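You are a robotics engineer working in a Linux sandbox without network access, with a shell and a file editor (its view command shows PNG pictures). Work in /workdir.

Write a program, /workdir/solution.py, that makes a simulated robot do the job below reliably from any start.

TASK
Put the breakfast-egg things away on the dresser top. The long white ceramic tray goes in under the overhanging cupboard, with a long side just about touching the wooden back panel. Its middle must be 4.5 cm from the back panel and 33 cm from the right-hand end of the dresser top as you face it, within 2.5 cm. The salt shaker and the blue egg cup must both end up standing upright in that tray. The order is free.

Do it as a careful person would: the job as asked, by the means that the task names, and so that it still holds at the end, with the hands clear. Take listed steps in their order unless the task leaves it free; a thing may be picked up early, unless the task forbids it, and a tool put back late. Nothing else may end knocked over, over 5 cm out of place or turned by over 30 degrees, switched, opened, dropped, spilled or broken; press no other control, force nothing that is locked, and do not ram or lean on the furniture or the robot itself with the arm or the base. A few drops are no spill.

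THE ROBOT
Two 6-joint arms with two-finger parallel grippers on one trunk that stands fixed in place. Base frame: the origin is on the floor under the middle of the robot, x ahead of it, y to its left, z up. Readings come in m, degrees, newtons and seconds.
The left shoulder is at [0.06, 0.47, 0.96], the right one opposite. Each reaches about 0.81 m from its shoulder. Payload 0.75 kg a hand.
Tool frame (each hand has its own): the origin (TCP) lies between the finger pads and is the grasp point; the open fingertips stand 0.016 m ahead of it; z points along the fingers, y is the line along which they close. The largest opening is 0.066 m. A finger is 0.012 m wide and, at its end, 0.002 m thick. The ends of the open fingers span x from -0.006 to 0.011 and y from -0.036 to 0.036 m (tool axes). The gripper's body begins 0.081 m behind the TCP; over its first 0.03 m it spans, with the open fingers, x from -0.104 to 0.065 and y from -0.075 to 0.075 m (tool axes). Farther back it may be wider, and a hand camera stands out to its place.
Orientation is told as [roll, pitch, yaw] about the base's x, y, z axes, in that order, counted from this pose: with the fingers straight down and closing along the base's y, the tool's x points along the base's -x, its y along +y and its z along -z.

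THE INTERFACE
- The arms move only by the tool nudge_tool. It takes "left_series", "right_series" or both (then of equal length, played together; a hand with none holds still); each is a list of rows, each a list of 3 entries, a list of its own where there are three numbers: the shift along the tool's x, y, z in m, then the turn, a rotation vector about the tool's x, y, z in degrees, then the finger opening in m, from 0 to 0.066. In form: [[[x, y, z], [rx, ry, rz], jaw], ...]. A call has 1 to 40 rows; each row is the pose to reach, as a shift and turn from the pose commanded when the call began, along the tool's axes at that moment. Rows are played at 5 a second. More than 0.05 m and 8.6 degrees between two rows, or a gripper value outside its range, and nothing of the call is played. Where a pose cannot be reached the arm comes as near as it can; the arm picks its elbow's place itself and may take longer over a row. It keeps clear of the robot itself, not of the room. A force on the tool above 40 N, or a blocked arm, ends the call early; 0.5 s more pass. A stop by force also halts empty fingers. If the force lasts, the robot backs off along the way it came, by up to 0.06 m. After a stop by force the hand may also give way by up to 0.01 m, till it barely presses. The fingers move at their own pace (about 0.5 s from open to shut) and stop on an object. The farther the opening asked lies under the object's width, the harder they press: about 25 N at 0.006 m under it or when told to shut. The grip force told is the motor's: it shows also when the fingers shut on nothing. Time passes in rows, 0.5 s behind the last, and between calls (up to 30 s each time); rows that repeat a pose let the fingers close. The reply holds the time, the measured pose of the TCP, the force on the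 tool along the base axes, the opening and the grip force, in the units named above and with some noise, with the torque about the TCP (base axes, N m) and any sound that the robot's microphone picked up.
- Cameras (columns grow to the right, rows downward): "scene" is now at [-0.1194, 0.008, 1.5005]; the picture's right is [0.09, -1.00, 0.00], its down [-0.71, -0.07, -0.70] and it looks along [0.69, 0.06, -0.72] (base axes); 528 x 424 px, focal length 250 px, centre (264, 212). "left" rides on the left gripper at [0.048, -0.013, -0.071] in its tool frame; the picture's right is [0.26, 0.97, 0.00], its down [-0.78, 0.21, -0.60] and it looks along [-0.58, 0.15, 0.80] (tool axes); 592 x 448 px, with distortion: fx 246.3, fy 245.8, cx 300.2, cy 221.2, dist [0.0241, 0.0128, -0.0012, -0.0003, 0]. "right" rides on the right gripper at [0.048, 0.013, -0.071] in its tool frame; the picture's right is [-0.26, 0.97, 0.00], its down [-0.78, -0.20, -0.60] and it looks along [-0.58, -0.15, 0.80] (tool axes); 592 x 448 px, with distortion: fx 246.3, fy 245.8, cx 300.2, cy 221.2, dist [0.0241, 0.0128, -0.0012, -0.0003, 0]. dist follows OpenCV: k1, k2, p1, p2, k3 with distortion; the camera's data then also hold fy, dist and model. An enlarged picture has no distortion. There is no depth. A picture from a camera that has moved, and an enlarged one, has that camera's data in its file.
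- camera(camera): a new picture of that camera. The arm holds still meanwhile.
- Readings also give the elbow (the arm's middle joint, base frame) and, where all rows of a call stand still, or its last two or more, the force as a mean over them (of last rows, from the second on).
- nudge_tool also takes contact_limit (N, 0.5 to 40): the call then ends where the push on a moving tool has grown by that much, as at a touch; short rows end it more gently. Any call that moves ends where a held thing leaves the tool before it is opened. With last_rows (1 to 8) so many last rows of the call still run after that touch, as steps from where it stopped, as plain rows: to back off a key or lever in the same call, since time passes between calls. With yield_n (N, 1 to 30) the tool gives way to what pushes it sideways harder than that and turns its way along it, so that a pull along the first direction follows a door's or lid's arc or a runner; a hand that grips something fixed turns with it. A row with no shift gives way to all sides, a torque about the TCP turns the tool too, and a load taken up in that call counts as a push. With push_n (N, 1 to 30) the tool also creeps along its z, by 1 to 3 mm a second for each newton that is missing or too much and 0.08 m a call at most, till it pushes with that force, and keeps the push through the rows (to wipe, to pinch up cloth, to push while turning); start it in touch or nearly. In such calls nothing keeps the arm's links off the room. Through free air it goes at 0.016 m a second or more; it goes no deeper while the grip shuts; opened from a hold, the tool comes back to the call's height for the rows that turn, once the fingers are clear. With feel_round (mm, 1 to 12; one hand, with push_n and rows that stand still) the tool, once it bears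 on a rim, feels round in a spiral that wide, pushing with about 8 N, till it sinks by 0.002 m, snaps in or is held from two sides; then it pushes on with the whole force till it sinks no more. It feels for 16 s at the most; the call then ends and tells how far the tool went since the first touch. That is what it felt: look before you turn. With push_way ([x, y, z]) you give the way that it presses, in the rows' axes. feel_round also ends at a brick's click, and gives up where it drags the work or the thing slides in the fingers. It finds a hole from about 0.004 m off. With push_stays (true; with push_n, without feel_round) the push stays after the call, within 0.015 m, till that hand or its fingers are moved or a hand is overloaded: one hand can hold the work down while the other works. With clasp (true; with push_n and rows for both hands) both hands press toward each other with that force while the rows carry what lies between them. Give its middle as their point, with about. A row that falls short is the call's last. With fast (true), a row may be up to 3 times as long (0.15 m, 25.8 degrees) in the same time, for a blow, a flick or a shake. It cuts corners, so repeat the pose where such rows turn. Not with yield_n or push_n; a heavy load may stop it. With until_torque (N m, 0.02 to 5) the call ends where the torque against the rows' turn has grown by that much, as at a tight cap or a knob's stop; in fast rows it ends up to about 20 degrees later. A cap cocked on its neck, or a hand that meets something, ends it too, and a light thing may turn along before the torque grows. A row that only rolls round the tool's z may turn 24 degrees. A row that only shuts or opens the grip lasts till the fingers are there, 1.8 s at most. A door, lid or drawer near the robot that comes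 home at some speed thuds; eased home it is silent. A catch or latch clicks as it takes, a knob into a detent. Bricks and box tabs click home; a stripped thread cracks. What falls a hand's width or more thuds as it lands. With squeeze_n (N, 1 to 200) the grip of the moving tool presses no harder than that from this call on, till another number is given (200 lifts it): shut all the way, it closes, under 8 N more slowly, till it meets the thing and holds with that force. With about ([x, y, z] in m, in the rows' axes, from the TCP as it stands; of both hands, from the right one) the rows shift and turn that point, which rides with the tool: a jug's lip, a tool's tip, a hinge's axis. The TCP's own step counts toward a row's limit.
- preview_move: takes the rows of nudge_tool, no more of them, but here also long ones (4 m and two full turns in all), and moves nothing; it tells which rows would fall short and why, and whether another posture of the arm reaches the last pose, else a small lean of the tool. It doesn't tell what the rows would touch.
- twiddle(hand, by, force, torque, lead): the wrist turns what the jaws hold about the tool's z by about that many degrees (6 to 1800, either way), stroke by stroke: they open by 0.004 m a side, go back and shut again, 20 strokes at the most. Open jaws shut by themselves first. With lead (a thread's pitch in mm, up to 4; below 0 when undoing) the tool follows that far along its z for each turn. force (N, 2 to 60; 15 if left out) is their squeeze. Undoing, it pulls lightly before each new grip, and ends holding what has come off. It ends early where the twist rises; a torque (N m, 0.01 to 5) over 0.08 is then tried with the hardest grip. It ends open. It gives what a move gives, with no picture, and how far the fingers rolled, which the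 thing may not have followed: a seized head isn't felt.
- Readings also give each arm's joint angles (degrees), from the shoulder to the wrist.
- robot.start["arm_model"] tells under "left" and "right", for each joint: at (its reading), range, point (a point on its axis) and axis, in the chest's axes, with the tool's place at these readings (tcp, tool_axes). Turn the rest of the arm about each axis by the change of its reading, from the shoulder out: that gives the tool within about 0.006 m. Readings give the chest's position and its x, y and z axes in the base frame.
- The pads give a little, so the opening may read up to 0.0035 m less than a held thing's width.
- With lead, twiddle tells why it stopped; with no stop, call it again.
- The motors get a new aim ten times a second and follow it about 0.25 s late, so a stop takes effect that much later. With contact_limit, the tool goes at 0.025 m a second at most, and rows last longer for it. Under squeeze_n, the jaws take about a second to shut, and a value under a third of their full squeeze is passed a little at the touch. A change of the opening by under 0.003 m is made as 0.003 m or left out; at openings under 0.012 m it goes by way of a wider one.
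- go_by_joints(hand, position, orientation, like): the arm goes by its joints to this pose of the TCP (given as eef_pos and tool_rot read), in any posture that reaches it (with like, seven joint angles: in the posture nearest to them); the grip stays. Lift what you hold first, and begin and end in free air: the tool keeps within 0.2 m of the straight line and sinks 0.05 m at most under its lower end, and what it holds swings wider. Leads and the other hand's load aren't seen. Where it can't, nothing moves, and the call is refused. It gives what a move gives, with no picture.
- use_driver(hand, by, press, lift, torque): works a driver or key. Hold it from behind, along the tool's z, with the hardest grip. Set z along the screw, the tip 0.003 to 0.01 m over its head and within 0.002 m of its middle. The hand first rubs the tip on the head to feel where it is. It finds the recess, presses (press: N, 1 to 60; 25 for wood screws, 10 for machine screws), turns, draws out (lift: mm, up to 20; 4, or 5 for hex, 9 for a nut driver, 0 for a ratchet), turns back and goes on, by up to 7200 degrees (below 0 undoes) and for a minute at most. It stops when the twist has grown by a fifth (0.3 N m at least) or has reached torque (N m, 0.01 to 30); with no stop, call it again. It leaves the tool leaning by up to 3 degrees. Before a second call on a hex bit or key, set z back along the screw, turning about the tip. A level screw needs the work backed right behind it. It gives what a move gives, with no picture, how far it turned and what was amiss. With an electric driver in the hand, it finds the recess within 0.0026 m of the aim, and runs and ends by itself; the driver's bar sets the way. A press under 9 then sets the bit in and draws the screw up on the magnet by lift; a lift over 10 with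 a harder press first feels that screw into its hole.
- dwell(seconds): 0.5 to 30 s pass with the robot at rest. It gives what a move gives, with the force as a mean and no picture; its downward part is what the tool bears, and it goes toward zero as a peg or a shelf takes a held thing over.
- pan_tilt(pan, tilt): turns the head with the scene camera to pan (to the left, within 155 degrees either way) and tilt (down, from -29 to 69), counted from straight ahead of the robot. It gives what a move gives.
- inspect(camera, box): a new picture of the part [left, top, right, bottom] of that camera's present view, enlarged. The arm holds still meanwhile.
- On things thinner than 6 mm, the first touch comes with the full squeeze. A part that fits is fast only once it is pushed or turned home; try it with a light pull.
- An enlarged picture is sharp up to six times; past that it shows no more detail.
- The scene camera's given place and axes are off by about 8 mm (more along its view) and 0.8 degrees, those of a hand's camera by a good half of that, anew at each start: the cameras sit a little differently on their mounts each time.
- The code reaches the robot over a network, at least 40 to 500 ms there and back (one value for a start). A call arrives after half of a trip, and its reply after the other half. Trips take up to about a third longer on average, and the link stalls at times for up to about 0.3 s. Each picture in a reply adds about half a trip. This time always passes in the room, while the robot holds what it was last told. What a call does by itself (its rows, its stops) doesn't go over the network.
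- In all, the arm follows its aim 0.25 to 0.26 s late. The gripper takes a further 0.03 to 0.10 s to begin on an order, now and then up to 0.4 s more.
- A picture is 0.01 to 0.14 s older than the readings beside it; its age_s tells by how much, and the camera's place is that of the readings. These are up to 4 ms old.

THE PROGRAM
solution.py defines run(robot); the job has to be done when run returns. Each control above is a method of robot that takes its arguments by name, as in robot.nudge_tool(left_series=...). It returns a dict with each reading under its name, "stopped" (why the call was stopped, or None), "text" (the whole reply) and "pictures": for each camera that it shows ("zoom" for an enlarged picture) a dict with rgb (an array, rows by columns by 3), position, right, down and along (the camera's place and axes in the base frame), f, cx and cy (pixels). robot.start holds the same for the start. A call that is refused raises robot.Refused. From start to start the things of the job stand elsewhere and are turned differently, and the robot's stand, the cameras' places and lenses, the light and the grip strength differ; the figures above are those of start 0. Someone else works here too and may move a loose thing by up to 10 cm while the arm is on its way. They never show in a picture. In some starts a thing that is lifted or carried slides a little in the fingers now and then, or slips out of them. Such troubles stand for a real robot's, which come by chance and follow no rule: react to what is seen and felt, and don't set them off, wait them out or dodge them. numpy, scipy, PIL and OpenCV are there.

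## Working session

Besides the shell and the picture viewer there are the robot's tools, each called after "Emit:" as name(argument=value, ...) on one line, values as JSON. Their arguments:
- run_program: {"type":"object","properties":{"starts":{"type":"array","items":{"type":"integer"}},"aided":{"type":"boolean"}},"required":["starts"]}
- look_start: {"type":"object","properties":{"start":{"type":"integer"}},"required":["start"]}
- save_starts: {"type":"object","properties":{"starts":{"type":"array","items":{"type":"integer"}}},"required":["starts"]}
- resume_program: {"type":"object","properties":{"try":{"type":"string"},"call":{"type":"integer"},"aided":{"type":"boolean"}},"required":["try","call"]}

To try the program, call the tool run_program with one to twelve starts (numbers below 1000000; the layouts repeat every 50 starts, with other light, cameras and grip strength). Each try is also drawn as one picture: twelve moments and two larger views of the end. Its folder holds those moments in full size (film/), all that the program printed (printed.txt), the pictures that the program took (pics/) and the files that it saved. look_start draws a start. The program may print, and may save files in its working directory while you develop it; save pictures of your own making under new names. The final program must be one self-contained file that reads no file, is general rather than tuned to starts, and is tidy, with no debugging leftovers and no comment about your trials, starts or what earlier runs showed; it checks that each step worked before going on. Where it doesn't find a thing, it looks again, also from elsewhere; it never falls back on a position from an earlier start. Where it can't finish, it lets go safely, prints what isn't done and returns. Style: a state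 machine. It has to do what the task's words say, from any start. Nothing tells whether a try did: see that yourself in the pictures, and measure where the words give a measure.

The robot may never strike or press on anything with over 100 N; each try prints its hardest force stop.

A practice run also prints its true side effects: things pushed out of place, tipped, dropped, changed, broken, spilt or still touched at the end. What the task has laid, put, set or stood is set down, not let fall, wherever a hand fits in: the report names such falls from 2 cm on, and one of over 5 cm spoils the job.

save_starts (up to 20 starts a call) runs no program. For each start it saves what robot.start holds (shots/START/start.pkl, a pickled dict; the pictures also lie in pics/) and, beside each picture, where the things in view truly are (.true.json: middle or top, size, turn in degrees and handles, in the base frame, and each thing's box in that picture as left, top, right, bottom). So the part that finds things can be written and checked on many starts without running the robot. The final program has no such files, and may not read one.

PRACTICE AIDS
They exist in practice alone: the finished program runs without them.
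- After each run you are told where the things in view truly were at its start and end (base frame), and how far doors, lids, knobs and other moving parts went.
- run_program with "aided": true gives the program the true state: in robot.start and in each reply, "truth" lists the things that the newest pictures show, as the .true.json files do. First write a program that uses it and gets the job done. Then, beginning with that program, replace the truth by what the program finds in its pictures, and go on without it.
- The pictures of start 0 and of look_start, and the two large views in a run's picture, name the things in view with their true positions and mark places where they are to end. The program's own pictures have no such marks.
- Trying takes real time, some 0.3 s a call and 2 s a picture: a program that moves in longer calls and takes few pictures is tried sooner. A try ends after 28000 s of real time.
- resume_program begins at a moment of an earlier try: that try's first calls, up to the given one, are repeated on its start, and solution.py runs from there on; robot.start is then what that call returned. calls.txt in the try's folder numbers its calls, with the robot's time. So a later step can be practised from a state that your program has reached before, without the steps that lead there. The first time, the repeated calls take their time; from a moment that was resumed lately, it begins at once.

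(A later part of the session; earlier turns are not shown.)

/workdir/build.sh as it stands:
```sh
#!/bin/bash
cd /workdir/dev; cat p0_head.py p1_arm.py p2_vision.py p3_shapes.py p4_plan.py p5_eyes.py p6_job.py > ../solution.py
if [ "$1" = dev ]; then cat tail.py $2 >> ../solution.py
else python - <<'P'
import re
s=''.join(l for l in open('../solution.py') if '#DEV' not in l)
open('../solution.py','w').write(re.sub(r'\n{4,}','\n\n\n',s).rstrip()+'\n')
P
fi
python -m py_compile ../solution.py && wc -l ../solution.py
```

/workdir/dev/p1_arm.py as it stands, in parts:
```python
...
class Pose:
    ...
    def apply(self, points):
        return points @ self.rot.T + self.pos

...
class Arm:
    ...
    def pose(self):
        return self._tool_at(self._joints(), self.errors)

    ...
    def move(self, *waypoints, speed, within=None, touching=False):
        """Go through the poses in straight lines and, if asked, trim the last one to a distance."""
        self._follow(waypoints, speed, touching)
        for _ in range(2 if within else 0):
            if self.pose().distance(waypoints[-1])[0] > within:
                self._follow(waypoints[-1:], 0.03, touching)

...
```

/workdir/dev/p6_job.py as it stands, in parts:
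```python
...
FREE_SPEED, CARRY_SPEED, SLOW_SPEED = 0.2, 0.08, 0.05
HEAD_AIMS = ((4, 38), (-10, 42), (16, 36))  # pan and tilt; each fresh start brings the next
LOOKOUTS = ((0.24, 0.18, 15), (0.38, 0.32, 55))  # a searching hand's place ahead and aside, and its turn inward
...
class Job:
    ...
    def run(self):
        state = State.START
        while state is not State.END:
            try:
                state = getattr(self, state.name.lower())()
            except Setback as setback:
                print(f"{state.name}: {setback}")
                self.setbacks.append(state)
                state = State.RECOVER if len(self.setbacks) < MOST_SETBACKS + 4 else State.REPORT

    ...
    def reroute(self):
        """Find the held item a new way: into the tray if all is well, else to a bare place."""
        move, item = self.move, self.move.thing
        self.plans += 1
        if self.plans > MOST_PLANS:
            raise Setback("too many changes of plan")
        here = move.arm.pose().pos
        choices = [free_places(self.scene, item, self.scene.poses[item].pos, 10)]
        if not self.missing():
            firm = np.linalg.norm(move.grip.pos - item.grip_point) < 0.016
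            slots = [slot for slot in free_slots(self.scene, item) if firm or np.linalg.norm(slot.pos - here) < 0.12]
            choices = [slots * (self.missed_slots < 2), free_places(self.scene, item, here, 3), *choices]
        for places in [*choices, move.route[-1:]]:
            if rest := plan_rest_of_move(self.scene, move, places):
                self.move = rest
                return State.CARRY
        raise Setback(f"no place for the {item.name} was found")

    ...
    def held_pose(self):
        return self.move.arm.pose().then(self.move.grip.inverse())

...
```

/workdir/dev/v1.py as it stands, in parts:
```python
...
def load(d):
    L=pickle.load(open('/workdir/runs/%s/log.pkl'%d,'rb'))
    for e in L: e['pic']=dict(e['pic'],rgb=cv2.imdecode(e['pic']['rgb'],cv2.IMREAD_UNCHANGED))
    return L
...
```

```bash
cd /workdir; python res.py 026; grep -v "moved_things\|locate" runs/026_start32/dev.txt | cut -c1-170 | sed -n 20,175p
```

```text
start28 sal/l50 egg/r50 tra/l40 | q t0.71 s0.37 c0.60 h0.39 cal0.57 chi5 F27 | tray(-46.7,331.9,-0.1) sal(0,26) egg(1,-56) 171.6
start29 sal/l42 egg/r34 REJECTED SETBACK egg/r27 tra/l40 | q t0.70 s0.43 c0.16 h0.28 cal0.60 chi15 F30 | tray(-46.8,329.7,1.0) sal(-0,24) egg(4,-54) 207.3
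start30 sal/l50 egg/l58 tra/l40 | q t0.69 s0.42 c0.59 h0.43 cal0.59 chi3 F25 | tray(-45.8,329.0,0.5) sal(4,-58) egg(3,23) 150.4
start31 sal/l50 egg/r50 tra/l40 | q t0.70 s0.44 c0.62 h0.44 cal0.58 chi6 F32 | tray(-46.2,330.1,-0.0) sal(-0,25) egg(4,-53) 146.9
start32 tra/l45 sal/l50 REJECTED SETBACK sal/l50 CONFIRM sal/l50 REROUTE sal/l50 SETBACK sal/l50 REROUTE sal/l50 sal/r50 egg/r42 tra/l40 | q t0.67 s0.43 c0.55 h0.42 cal0.51 chi26 F30 | tray(-45.9,332.2,0.1) sal(-0,24) egg(-0,-56) 356.9
start33 sal/l42 egg/r50 tra/l40 | q t0.72 s0.42 c0.51 h0.44 cal0.54 chi3 F29 | tray(-45.6,331.3,0.4) sal(-3,23) egg(6,-54) 146.4
start34 sal/l42 egg/r34 tra/l40 | q t0.66 s0.45 c0.53 h0.35 cal0.60 chi2 F31 | tray(-46.4,327.3,0.1) sal(-1,23) egg(6,-52) 185.7
start35 sal/l34 egg/l42 tra/l40 | q t0.74 s0.46 c0.64 h0.42 cal0.57 chi4 F29 | tray(-45.1,331.5,-0.3) sal(-2,-57) egg(2,26) 153.1
start36 sal/l42 egg/r34 tra/l40 | q t0.69 s0.41 c0.58 h0.32 cal0.57 chi2 F28 | tray(-46.0,330.4,0.9) sal(0,23) egg(2,-55) 178.0
start37 sal/l50 egg/l58 REROUTE egg/l58 tra/l40 | q t0.70 s0.45 c0.55 h0.41 cal0.53 chi2 F29 | tray(-46.4,330.3,1.0) sal(1,-55) egg(3,25) 157.1
  54.3   move l [551.7 198.8 958.9] err [0.6 1.5 -2.6] rot0.4 bend51 F [-3.9, 0.9, 4.5]
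  54.3   #14 align tray q0.79 s0.53 chi1.5 [-2.6 -0.4 1.1] rot0.5
  57.9   move l [551.5 160.0 920.0] err [-0.8 0.3 -1.4] rot0.4 bend48 F [-20.8, 8.3, 2.0]
  57.9   #16 align tray q0.69 s0.29 chi1.0 [-0.8 -0.1 -0.2] rot0.3
  57.9 GRIP
  61.6 SLIDE
  65.1   move l [500.5 97.6 920.0] err [0.2 -0.0 -0.9] rot0.2 bend56 F [23.8, -10.6, -4.4]
  65.1   #18 slide_to tray q0.82 s0.52 at [543.0 89.6 890.0] d [2.2 0.3 0.0] tilt0 yaw-0.6
  69.2   move l [447.3 34.7 920.0] err [-0.7 -0.2 0.2] rot0.2 bend61 F [19.9, -13.1, -4.0]
  69.2   #20 slide_to tray q0.82 s0.44 at [491.6 25.5 890.0] d [2.6 -1.3 0.0] tilt0 yaw0.2
  69.2 RELEASE
  74.9   move l [445.9 128.1 1015.0] err [-0.2 -0.1 -0.3] rot0.3 bend68 F [10.7, -6.9, -4.3]
  80.7   move l [260.0 520.0 1080.0] err [1.8 -1.5 2.1] rot0.7 bend104 F [4.1, -0.4, -6.8]
  80.7 SURVEY
  80.7   = tray [-251.6 259.3 12.5] tilt0 yaw0.5
  80.7   = salt shaker [-362.3 223.0 44.0] tilt0 yaw0.3
  80.7   = egg cup [-197.2 67.9 26.0] tilt0 yaw0.3
  80.7 CHOOSE
  80.7   PLAN salt shaker/l p50 az-57>-44 n4 [488.0 52.3 895.0] c0.9 cpu7
  80.7 APPROACH
  93.3   move l [342.4 43.1 1015.0] err [-1.0 0.4 0.3] rot0.6 bend82 F [1.3, -1.4, 7.7]
  93.3   #25 align shaker q0.43 s1.00 chi25.7 REJECTED
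  93.3 SETBACK the hand does not see the salt shaker where it was
  93.3 RECOVER
  96.2   move l [341.2 43.8 1015.0] err [-0.8 0.0 -0.7] rot0.2 bend82 F [7.8, -11.7, -1.8]
 101.1   move l [260.0 520.0 1080.0] err [-1.4 -1.4 1.2] rot0.4 bend105 F [-8.5, -2.7, -9.3]
 101.1 SURVEY
 101.1   = tray [-251.3 259.4 12.5] tilt0 yaw0.4
 101.1   = salt shaker [-362.4 223.0 44.0] tilt0 yaw0.3
 101.1   = egg cup [-197.4 68.1 26.0] tilt0 yaw0.3
 101.1 CHOOSE
 101.1   PLAN salt shaker/l p50 az-42>-29 n4 [488.4 52.4 895.0] c0.9 cpu6
 101.1 APPROACH
 113.3   move l [330.0 32.3 1015.0] err [-1.3 -0.7 -2.7] rot0.3 bend86 F [0.9, -0.7, 6.6]
 113.3   #29 align shaker q0.46 s1.00 chi3.0 [-27.0 -9.5 4.0] rot2.1
 113.3 CONFIRM
 115.3   move l [301.7 22.1 1016.3] err [0.0 -0.1 -0.8] rot0.1 bend86 F [0.1, 0.3, 6.1]
 120.4   move l [260.0 520.0 1080.0] err [-0.4 0.8 1.5] rot0.3 bend106 F [-6.5, -4.0, -9.1]
 120.4 SURVEY
 120.4   = tray [-251.5 259.4 12.5] tilt0 yaw0.5
 120.4   = salt shaker [-362.3 223.0 44.0] tilt0 yaw0.3
 120.4   = egg cup [-197.6 68.1 26.0] tilt0 yaw0.3
 120.4 CHOOSE
 120.4   PLAN salt shaker/l p50 az-42>-29 n4 [488.1 52.4 895.0] c0.9 cpu7
 120.4 APPROACH
 133.4   move l [330.1 32.3 1015.0] err [0.7 0.3 -1.7] rot0.3 bend85 F [0.7, -0.7, 6.5]
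 133.4   #35 align shaker q0.45 s1.00 chi0.1 [-0.4 -0.3 0.6] rot0.3
 136.6   move l [350.7 14.0 982.1] err [-0.4 -0.0 -2.0] rot0.4 bend82 F [-8.1, 12.3, 0.2]
 136.6   #37 align shaker q0.46 s1.00 chi0.4 [-1.9 0.0 -0.8] rot0.5
 140.1   move l [377.2 -9.4 940.0] err [-0.2 0.1 -2.3] rot0.1 bend76 F [-9.1, 13.4, 1.4]
 140.1   #39 align shaker q0.43 s1.00 chi0.2 [-0.7 0.3 -0.3] rot0.2
 140.1 GRIP
 143.8   #41 in_hand q0.42 gap37.6 tcp in item [-1.0 -0.3 47.5] swing 1.2
 143.8 CARRY
 146.5   move l [384.9 -4.0 973.5] err [-0.1 0.1 2.4] rot0.3 bend72 F [-0.8, 0.3, -7.8]
 146.5   #42 in_hand q0.47 gap33.1 tcp in item [-4.3 0.2 81.3] swing -1.8
 146.5 REROUTE
 146.5   PLAN salt shaker/l p50 az-42>-43 n4 [374.5 -7.4 890.0] c0.2 cpu0
 146.5 CARRY
 149.4 REPLY nudge_tool stopped in row 5 (left hand): the held thing left the tool; the commanded pose is now the measured one []
 150.3   move l [377.7 -4.8 1007.4] err [0.6 0.4 -3.7] rot0.2 bend68 F [-1.0, 0.9, 4.1]
 150.3 SETBACK the left arm was stopped in row 5 (left hand): the held thing left the tool; the commanded pose is now the measured one
 150.3 RECOVER
 154.0   move l [371.9 1.6 1015.0] err [1.0 0.2 -0.6] rot0.3 bend70 F [11.4, -15.1, -1.0]
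 159.3   move l [260.0 520.0 1080.0] err [-0.5 -0.8 3.2] rot0.5 bend106 F [-6.2, -3.1, -8.7]
 159.3 SURVEY
 159.3   = tray [-251.3 259.4 12.5] tilt0 yaw0.5
 159.3   = salt shaker [-353.6 225.7 44.0] tilt0 yaw0.3
 159.3   = egg cup [-197.1 67.9 26.0] tilt0 yaw0.3
 159.3 CHOOSE
 159.3   PLAN salt shaker/l p50 az-41>-29 n4 [488.3 52.5 895.0] c0.8 cpu8
 159.3 APPROACH
 172.9   move l [338.2 34.2 1015.0] err [1.2 1.1 -0.2] rot0.5 bend83 F [0.2, -0.6, 6.3]
 172.9   #46 align shaker q0.45 s1.00 chi0.1 [0.3 0.2 0.3] rot0.1
 177.6   move l [359.1 16.3 982.1] err [0.5 0.8 -0.0] rot0.4 bend80 F [2.5, -3.0, -6.1]
 177.6   #48 align shaker q0.44 s1.00 chi0.0 [-0.1 0.1 -0.2] rot0.0
 181.1   move l [385.9 -6.7 940.0] err [-0.7 0.6 -2.9] rot0.5 bend75 F [-9.3, 12.7, 0.8]
 181.1   #50 align shaker q0.44 s1.00 chi0.1 [-0.4 -0.1 -0.1] rot0.1
 183.2   move l [385.9 -6.7 940.0] err [0.0 -1.1 0.7] rot0.3 bend75 F [2.4, -0.2, -7.5]
 183.2   #52 align shaker q0.46 s1.00 chi0.2 [-0.2 -0.2 -0.0] rot0.1
 183.2 GRIP
 186.6   #53 in_hand q0.44 gap37.2 tcp in item [1.6 -0.7 52.2] swing 0.1
 186.6 CARRY
 189.4   move l [395.3 -3.3 978.2] err [-0.0 1.6 0.3] rot0.4 bend71 F [-0.5, 2.2, -8.3]
 189.4   #54 in_hand q0.44 gap31.5 tcp in item [3.9 -1.1 88.2] swing 1.0
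 189.4 REROUTE
 189.4   PLAN salt shaker/l p50 az-40>-38 n3 [395.3 -1.7 890.0] c0.1 cpu0
 189.4 CARRY
 191.5   move l [398.0 -4.7 984.2] err [-1.7 -0.2 -3.5] rot0.4 bend70 F [-8.8, 16.8, -3.3]
 191.5   #55 in_hand q0.45 gap31.5 same
 193.5   move l [398.0 -4.7 984.2] err [-0.1 0.2 -1.5] rot0.4 bend69 F [0.8, -3.1, -8.5]
 193.5 SET_DOWN
 195.0   move l [398.0 -4.7 972.2] err [1.6 -2.6 4.1] rot0.9 bend70 F [3.6, -5.9, 8.4]
 195.0   #57 in_hand q0.48 gap31.5 tcp in item [4.0 -0.6 87.1] swing 3.1
 195.0 RELEASE
 199.3   move l [372.5 14.2 1015.0] err [0.4 -1.9 2.6] rot0.5 bend75 F [10.6, -14.9, 0.2]
 204.6   move l [260.0 520.0 1080.0] err [0.4 -0.3 1.6] rot0.7 bend106 F [-6.0, -4.2, -8.2]
 204.6 SURVEY
 204.6   = tray [-229.9 203.9 12.5] tilt0 yaw0.5
 204.6   = salt shaker [-344.0 229.5 44.0] tilt0 yaw0.3
 204.6   = egg cup [-197.4 68.1 26.0] tilt0 yaw0.3
 204.6 CHOOSE
 204.6   PLAN salt shaker/r p50 az39>31 n4 [509.4 -3.2 895.0] c0.8 cpu7
 204.6 APPROACH
 217.6   move r [346.8 -42.9 1015.0] err [-1.4 1.2 -2.2] rot0.5 bend85 F [1.1, -0.1, 7.3]
 217.6   #63 align shaker q0.45 s1.00 chi7.6 [-26.9 -8.6 5.7] rot3.2
 220.6   move r [346.8 -42.9 1015.0] err [0.9 3.6 3.7] rot0.9 bend81 F [-8.1, -12.6, -1.8]
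 220.6   #65 align shaker q0.45 s1.00 chi0.2 [-1.4 -0.5 0.3] rot0.3
 223.5   move r [368.1 -25.4 982.1] err [0.5 0.0 -0.3] rot0.3 bend78 F [-8.1, -12.5, 1.0]
 223.5   #66 align shaker q0.45 s1.00 chi0.6 [-1.7 -1.7 -0.8] rot0.6
 227.0   move r [395.5 -3.0 940.0] err [1.6 0.4 0.7] rot0.5 bend70 F [-10.3, -13.8, -0.3]
 227.0   #68 align shaker q0.48 s1.00 chi0.5 [-0.7 -1.3 -0.7] rot0.4
 227.0 GRIP
 230.8   #70 in_hand q0.47 gap37.6 tcp in item [0.8 -0.0 49.6] swing 1.1
 230.8 CARRY
 233.0   move r [406.1 -2.6 975.6] err [0.1 -1.2 -4.5] rot0.5 bend65 F [0.8, 2.1, -9.5]
 233.0   #71 in_hand q0.48 gap37.6 same
 233.0   #71 align tray q0.86 s0.28 chi1.9 [0.3 0.2 -0.9] rot1.3
 235.9   move r [458.1 -2.7 975.6] err [-0.5 -0.4 -1.8] rot0.5 bend52 F [-14.0, -17.4, -3.7]
 235.9   #73 in_hand q0.46 gap37.6 same
 235.9   #73 align tray q0.85 s0.43 chi2.8 [1.7 -2.0 -0.6] rot1.3
 238.8   move r [510.2 -2.8 975.6] err [-1.0 -0.3 -1.3] rot0.1 bend36 F [-19.7, -21.0, -5.6]
 238.8   #75 in_hand q0.47 gap37.6 same
 238.8   #75 align tray q0.88 s0.28 chi0.1 [0.0 -0.5 -0.3] rot0.1
 240.9   move r [510.2 -2.8 975.6] err [0.3 -0.1 -0.8] rot0.2 bend35 F [-19.3, -21.4, -4.5]
 240.9 SET_DOWN
 243.4   move r [510.2 -2.8 938.6] err [1.9 -0.4 4.2] rot0.6 bend40 F [7.4, 10.0, 11.2]
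 243.4   #77 in_hand q0.48 gap37.6 same
 243.4 RELEASE
 248.3   move r [454.3 -38.5 1015.0] err [-1.6 -3.2 -5.4] rot1.3 bend57 F [2.6, 2.9, -5.8]
 252.9   move r [260.0 -420.0 1080.0] err [-1.3 1.7 0.1] rot0.6 bend104 F [9.0, 5.0, 3.2]
 252.9 SURVEY
 252.9   = tray [-229.6 204.1 12.5] tilt0 yaw0.6
 252.9   = salt shaker [-229.6 229.3 49.0] tilt0 yaw0.3
 252.9   = egg cup [-197.7 68.0 26.0] tilt0 yaw0.3
 252.9 CHOOSE
 252.9   PLAN egg cup/r p42 az-28>26 n4 [510.1 -85.0 895.0] c3.2 cpu21
 252.9 APPROACH
 278.9   move r [456.4 -121.0 1015.0] err [1.6 -1.9 0.9] rot0.6 bend48 F [-13.4, -16.0, -2.9]
 278.9   #81 align cup q0.69 s1.00 chi0.8 [-0.2 0.7 0.2] rot0.4
 283.1   move r [504.8 -146.3 965.8] err [1.2 -0.2 0.8] rot0.6 bend51 F [0.7, 2.7, 4.8]
 283.1   #83 align cup q0.62 s1.00 chi1.3 [-2.0 -0.6 0.1] rot0.3
 289.0   move r [541.0 -165.3 929.0] err [0.5 -0.5 0.3] rot0.2 bend49 F [4.1, 4.3, -6.6]
 289.0   #85 align cup q0.55 s1.00 chi0.5 [-0.4 -0.0 0.0] rot0.0
 289.0 GRIP
 292.6   #87 in_hand q0.57 gap39.5 tcp in item [-1.6 0.3 42.2] swing 3.2
 292.6 CARRY
 294.8   move r [536.3 -155.0 968.3] err [-0.8 0.1 -1.8] rot0.1 bend44 F [2.6, 1.1, -8.4]
 294.8   #88 in_hand q0.62 gap39.5 same
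 300.8   move r [508.6 -85.4 968.3] err [0.4 -1.7 -5.3] rot0.6 bend69 F [14.4, 15.2, -3.4]
 300.8   #90 in_hand q0.63 gap39.5 same
 302.8   move r [508.6 -85.4 968.3] err [1.0 0.6 0.7] rot0.3 bend68 F [6.8, 7.6, -6.2]
 302.8 SET_DOWN
 305.2   move r [508.6 -85.4 931.3] err [1.3 1.1 5.3] rot0.9 bend71 F [-5.8, -7.1, 4.0]
 305.2   #92 in_hand q0.44 gap39.5 same
 305.2 RELEASE
```

```bash
cd /workdir/dev; python - <<'E'
import pickle,glob
for d,ns in (('026_start32',[41,42,53,54,55,57,70,71]),('025_start22',[17]),):
    L=pickle.load(open('/workdir/runs/%s/log.pkl'%d,'rb'))
    for n in ns:
        e=L[n]; s=e['cam']; print(d,n,s,e['tag'],e['r'][s+'_finger_gap'],e['r'][s+'_grasp_force'])
for f in sorted(glob.glob('/workdir/runs/02[56]*/log.pkl')):
    L=pickle.load(open(f,'rb')); print(f.split('/')[-2],[(e['cam'][0],e['r'][e['cam']+'_grasp_force']) for e in L if e['tag']=='grip'])
E
cd ..; grep -H "in_hand" runs/0[12]*/dev.txt | grep -v same | awk '{ if ($0 ~ /gap3[0-5]/ || $0 ~ /swing -?[0-9][0-9]/) print }' | cut -c1-150 | head -40; grep -l "left the tool" runs/*/printed.txt
```

```text
026_start32 41 left grip 0.0376 21.5
026_start32 42 left carry 0.0331 22.0
026_start32 53 left grip 0.0372 22.0
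026_start32 54 left carry 0.0315 22.2
026_start32 55 left carry 0.0315 21.8
026_start32 57 left set_down 0.0315 21.6
026_start32 70 right grip 0.0376 21.8
026_start32 71 right carry 0.0376 22.2
025_start22 17 left grip 0.0372 33.2
025_start20 [('l', 33.6), ('l', 33.0)]
025_start21 [('l', 32.9), ('r', 32.8)]
025_start22 [('l', 33.2), ('r', 33.2), ('r', 32.9)]
025_start23 [('l', 22.4), ('r', 22.9)]
025_start24 [('l', 28.6), ('l', 29.1)]
025_start25 [('l', 33.2), ('r', 32.8)]
025_start26 [('r', 32.5), ('r', 32.7)]
025_start27 [('l', 33.0), ('r', 32.9)]
026_start28 [('l', 23.2), ('r', 23.2)]
026_start29 [('l', 32.5), ('r', 32.9)]
026_start30 [('l', 22.9), ('l', 23.1)]
026_start31 [('l', 26.1), ('r', 26.0)]
026_start32 [('l', 21.5), ('l', 22.0), ('r', 21.8), ('r', 21.9)]
026_start33 [('l', 33.3), ('r', 33.0)]
026_start34 [('l', 33.2), ('r', 33.0)]
026_start35 [('l', 33.0), ('l', 32.9)]
026_start36 [('l', 27.1), ('r', 27.6)]
026_start37 [('l', 33.4), ('l', 33.2)]
runs/010_start8/dev.txt:  97.0   #46 in_hand q0.31 gap37.7 tcp in item [6.5 1.1 62.0] swing -20.7
runs/010_start8/dev.txt: 104.2   #49 in_hand q0.40 gap37.7 tcp in item [4.7 -1.3 57.2] swing -46.8
runs/011_start4/dev.txt: 174.5   #69 in_hand q0.48 gap32.3 tcp in item [2.5 0.4 79.3] swing 1.6
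runs/017_start10/dev.txt:  42.2   #20 in_hand q0.52 gap35.6 tcp in item [3.1 -0.6 48.0] swing 0.3
runs/017_start10/dev.txt:  45.6   #22 in_hand q0.54 gap35.6 tcp in item [3.3 -0.5 47.9] swing -0.1
runs/017_start10/dev.txt:  48.9   #24 in_hand q0.54 gap35.6 tcp in item [3.2 -0.9 47.9] swing -0.2
runs/018_start13/dev.txt: 157.8   #53 in_hand q0.40 gap35.8 tcp in item [-5.3 0.7 55.6] swing 2.4
runs/018_start13/dev.txt: 177.4   #56 in_hand q0.35 gap35.8 tcp in item [-2.4 -1.1 56.3] swing -2.7
runs/018_start13/dev.txt: 181.1   #58 in_hand q0.36 gap35.8 tcp in item [-2.4 -1.2 55.4] swing -2.6
runs/018_start13/dev.txt: 185.1   #60 in_hand q0.34 gap35.8 tcp in item [-3.4 0.1 66.5] swing -7.0
runs/018_start13/dev.txt: 187.8   #61 in_hand q0.34 gap35.8 tcp in item [-1.2 1.3 74.6] swing 5.2
runs/018_start13/dev.txt: 193.7   #64 in_hand q0.33 gap35.8 tcp in item [1.0 -0.6 106.2] swing 1.5
runs/018_start50/dev.txt:  44.3   #18 in_hand q0.35 gap32.4 tcp in item [6.3 1.6 78.4] swing -5.2
runs/018_start50/dev.txt: 340.0   #139 in_hand q0.36 gap33.9 tcp in item [-0.2 0.2 50.9] swing -0.2
runs/018_start50/dev.txt: 348.7   #142 in_hand q0.36 gap33.1 tcp in item [-1.2 0.1 52.9] swing 0.6
runs/018_start50/dev.txt: 354.6   #144 in_hand q0.41 gap33.1 tcp in item [-0.3 0.2 51.6] swing -2.1
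runs/018_start50/dev.txt: 361.3   #146 in_hand q0.36 gap33.1 tcp in item [0.2 0.1 51.9] swing 1.8
runs/019_start52/dev.txt:  48.4   #24 in_hand q0.47 gap35.9 tcp in item [4.6 -0.0 52.6] swing 0.6
runs/019_start52/dev.txt:  53.4   #26 in_hand q0.41 gap35.9 tcp in item [4.6 -0.1 52.5] swing 0.9
runs/021_start55/dev.txt:  87.4   #34 in_hand q0.50 gap34.8 tcp in item [1.3 -0.9 73.4] swing -1.4
runs/021_start55/dev.txt: 123.4   #50 in_hand q0.39 gap33.5 tcp in item [0.8 1.6 80.5] swing -6.0
runs/021_start55/dev.txt: 127.5   #53 in_hand q0.46 gap32.5 tcp in item [-9.0 0.2 87.8] swing 5.4
runs/021_start55/dev.txt: 163.3   #69 in_hand q0.45 gap32.5 tcp in item [3.3 0.1 85.1] swing -2.2
runs/021_start55/dev.txt: 172.0   #74 in_hand q0.44 gap32.5 tcp in item [2.3 0.1 85.8] swing 2.0
runs/024_start60/dev.txt:  73.9   #23 in_hand q0.46 gap35.7 tcp in item [2.7 0.0 48.8] swing -1.8
runs/024_start61/dev.txt:  52.7   #24 in_hand q0.38 gap31.6 tcp in item [-5.9 1.1 76.8] swing -3.1
runs/024_start61/dev.txt:  58.0   #27 in_hand q0.43 gap31.0 tcp in item [-14.3 0.2 83.1] swing 3.0
runs/024_start61/dev.txt:  64.2   #30 in_hand q0.43 gap31.0 tcp in item [-15.2 0.1 82.9] swing 2.9
runs/025_start26/dev.txt:  44.3   #18 in_hand q0.42 gap34.3 tcp in item [3.3 0.5 49.1] swing -0.4
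runs/026_start32/dev.txt: 146.5   #42 in_hand q0.47 gap33.1 tcp in item [-4.3 0.2 81.3] swing -1.8
runs/026_start32/dev.txt: 189.4   #54 in_hand q0.44 gap31.5 tcp in item [3.9 -1.1 88.2] swing 1.0
runs/026_start32/dev.txt: 195.0   #57 in_hand q0.48 gap31.5 tcp in item [4.0 -0.6 87.1] swing 3.1
runs/011_start4/printed.txt
runs/018_start50/printed.txt
runs/019_start17/printed.txt
runs/025_start22/printed.txt
runs/026_start32/printed.txt
```

```bash
cd /workdir/dev; python - <<'E'
s=open('p6_job.py').read()
s=s.replace("        here = move.arm.pose().pos\n","        here = self.held_pose().apply(item.grip_point / 2)\n")
s=s.replace("# pan and tilt; each fresh start brings the next","# pan and tilt; each time the dresser is looked for, the next")
s=s.replace('''            except Setback as setback:
                print(f"{state.name}: {setback}")''','''            except (Setback, np.linalg.LinAlgError) as setback:
                print(f"{state.name}: {setback}")''')
open('p6_job.py','w').write(s)
E
grep -n "here" p6_job.py; cd ..; ./build.sh dev; cd dev; export OMP_NUM_THREADS=1; nohup python stress.py lying 'range(100)' > /tmp/s3.txt 2>&1 &
```

```text
80:        """Look for what is missing with the hands' cameras; the head then looks closely where they saw it."""
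150:                print(f"The {moved[0].name} is no longer where it was.")
158:            return self.miss_slot("The hand does not see the tray where it was.")
168:        here = self.held_pose().apply(item.grip_point / 2)
172:            slots = [slot for slot in free_slots(self.scene, item) if firm or np.linalg.norm(slot.pos - here) < 0.12]
173:            choices = [slots * (self.missed_slots < 2), free_places(self.scene, item, here, 3), *choices]
255:            raise Setback(f"the {moved[0].name} is no longer where it was")
276:            raise Setback(f"the hand does not see the {thing.name} where it was")
305:        """Look at the held item, and take note where it has moved in the fingers."""
340:            raise Setback("the tray is not where the hand should have brought it")
1694 ../solution.py
```

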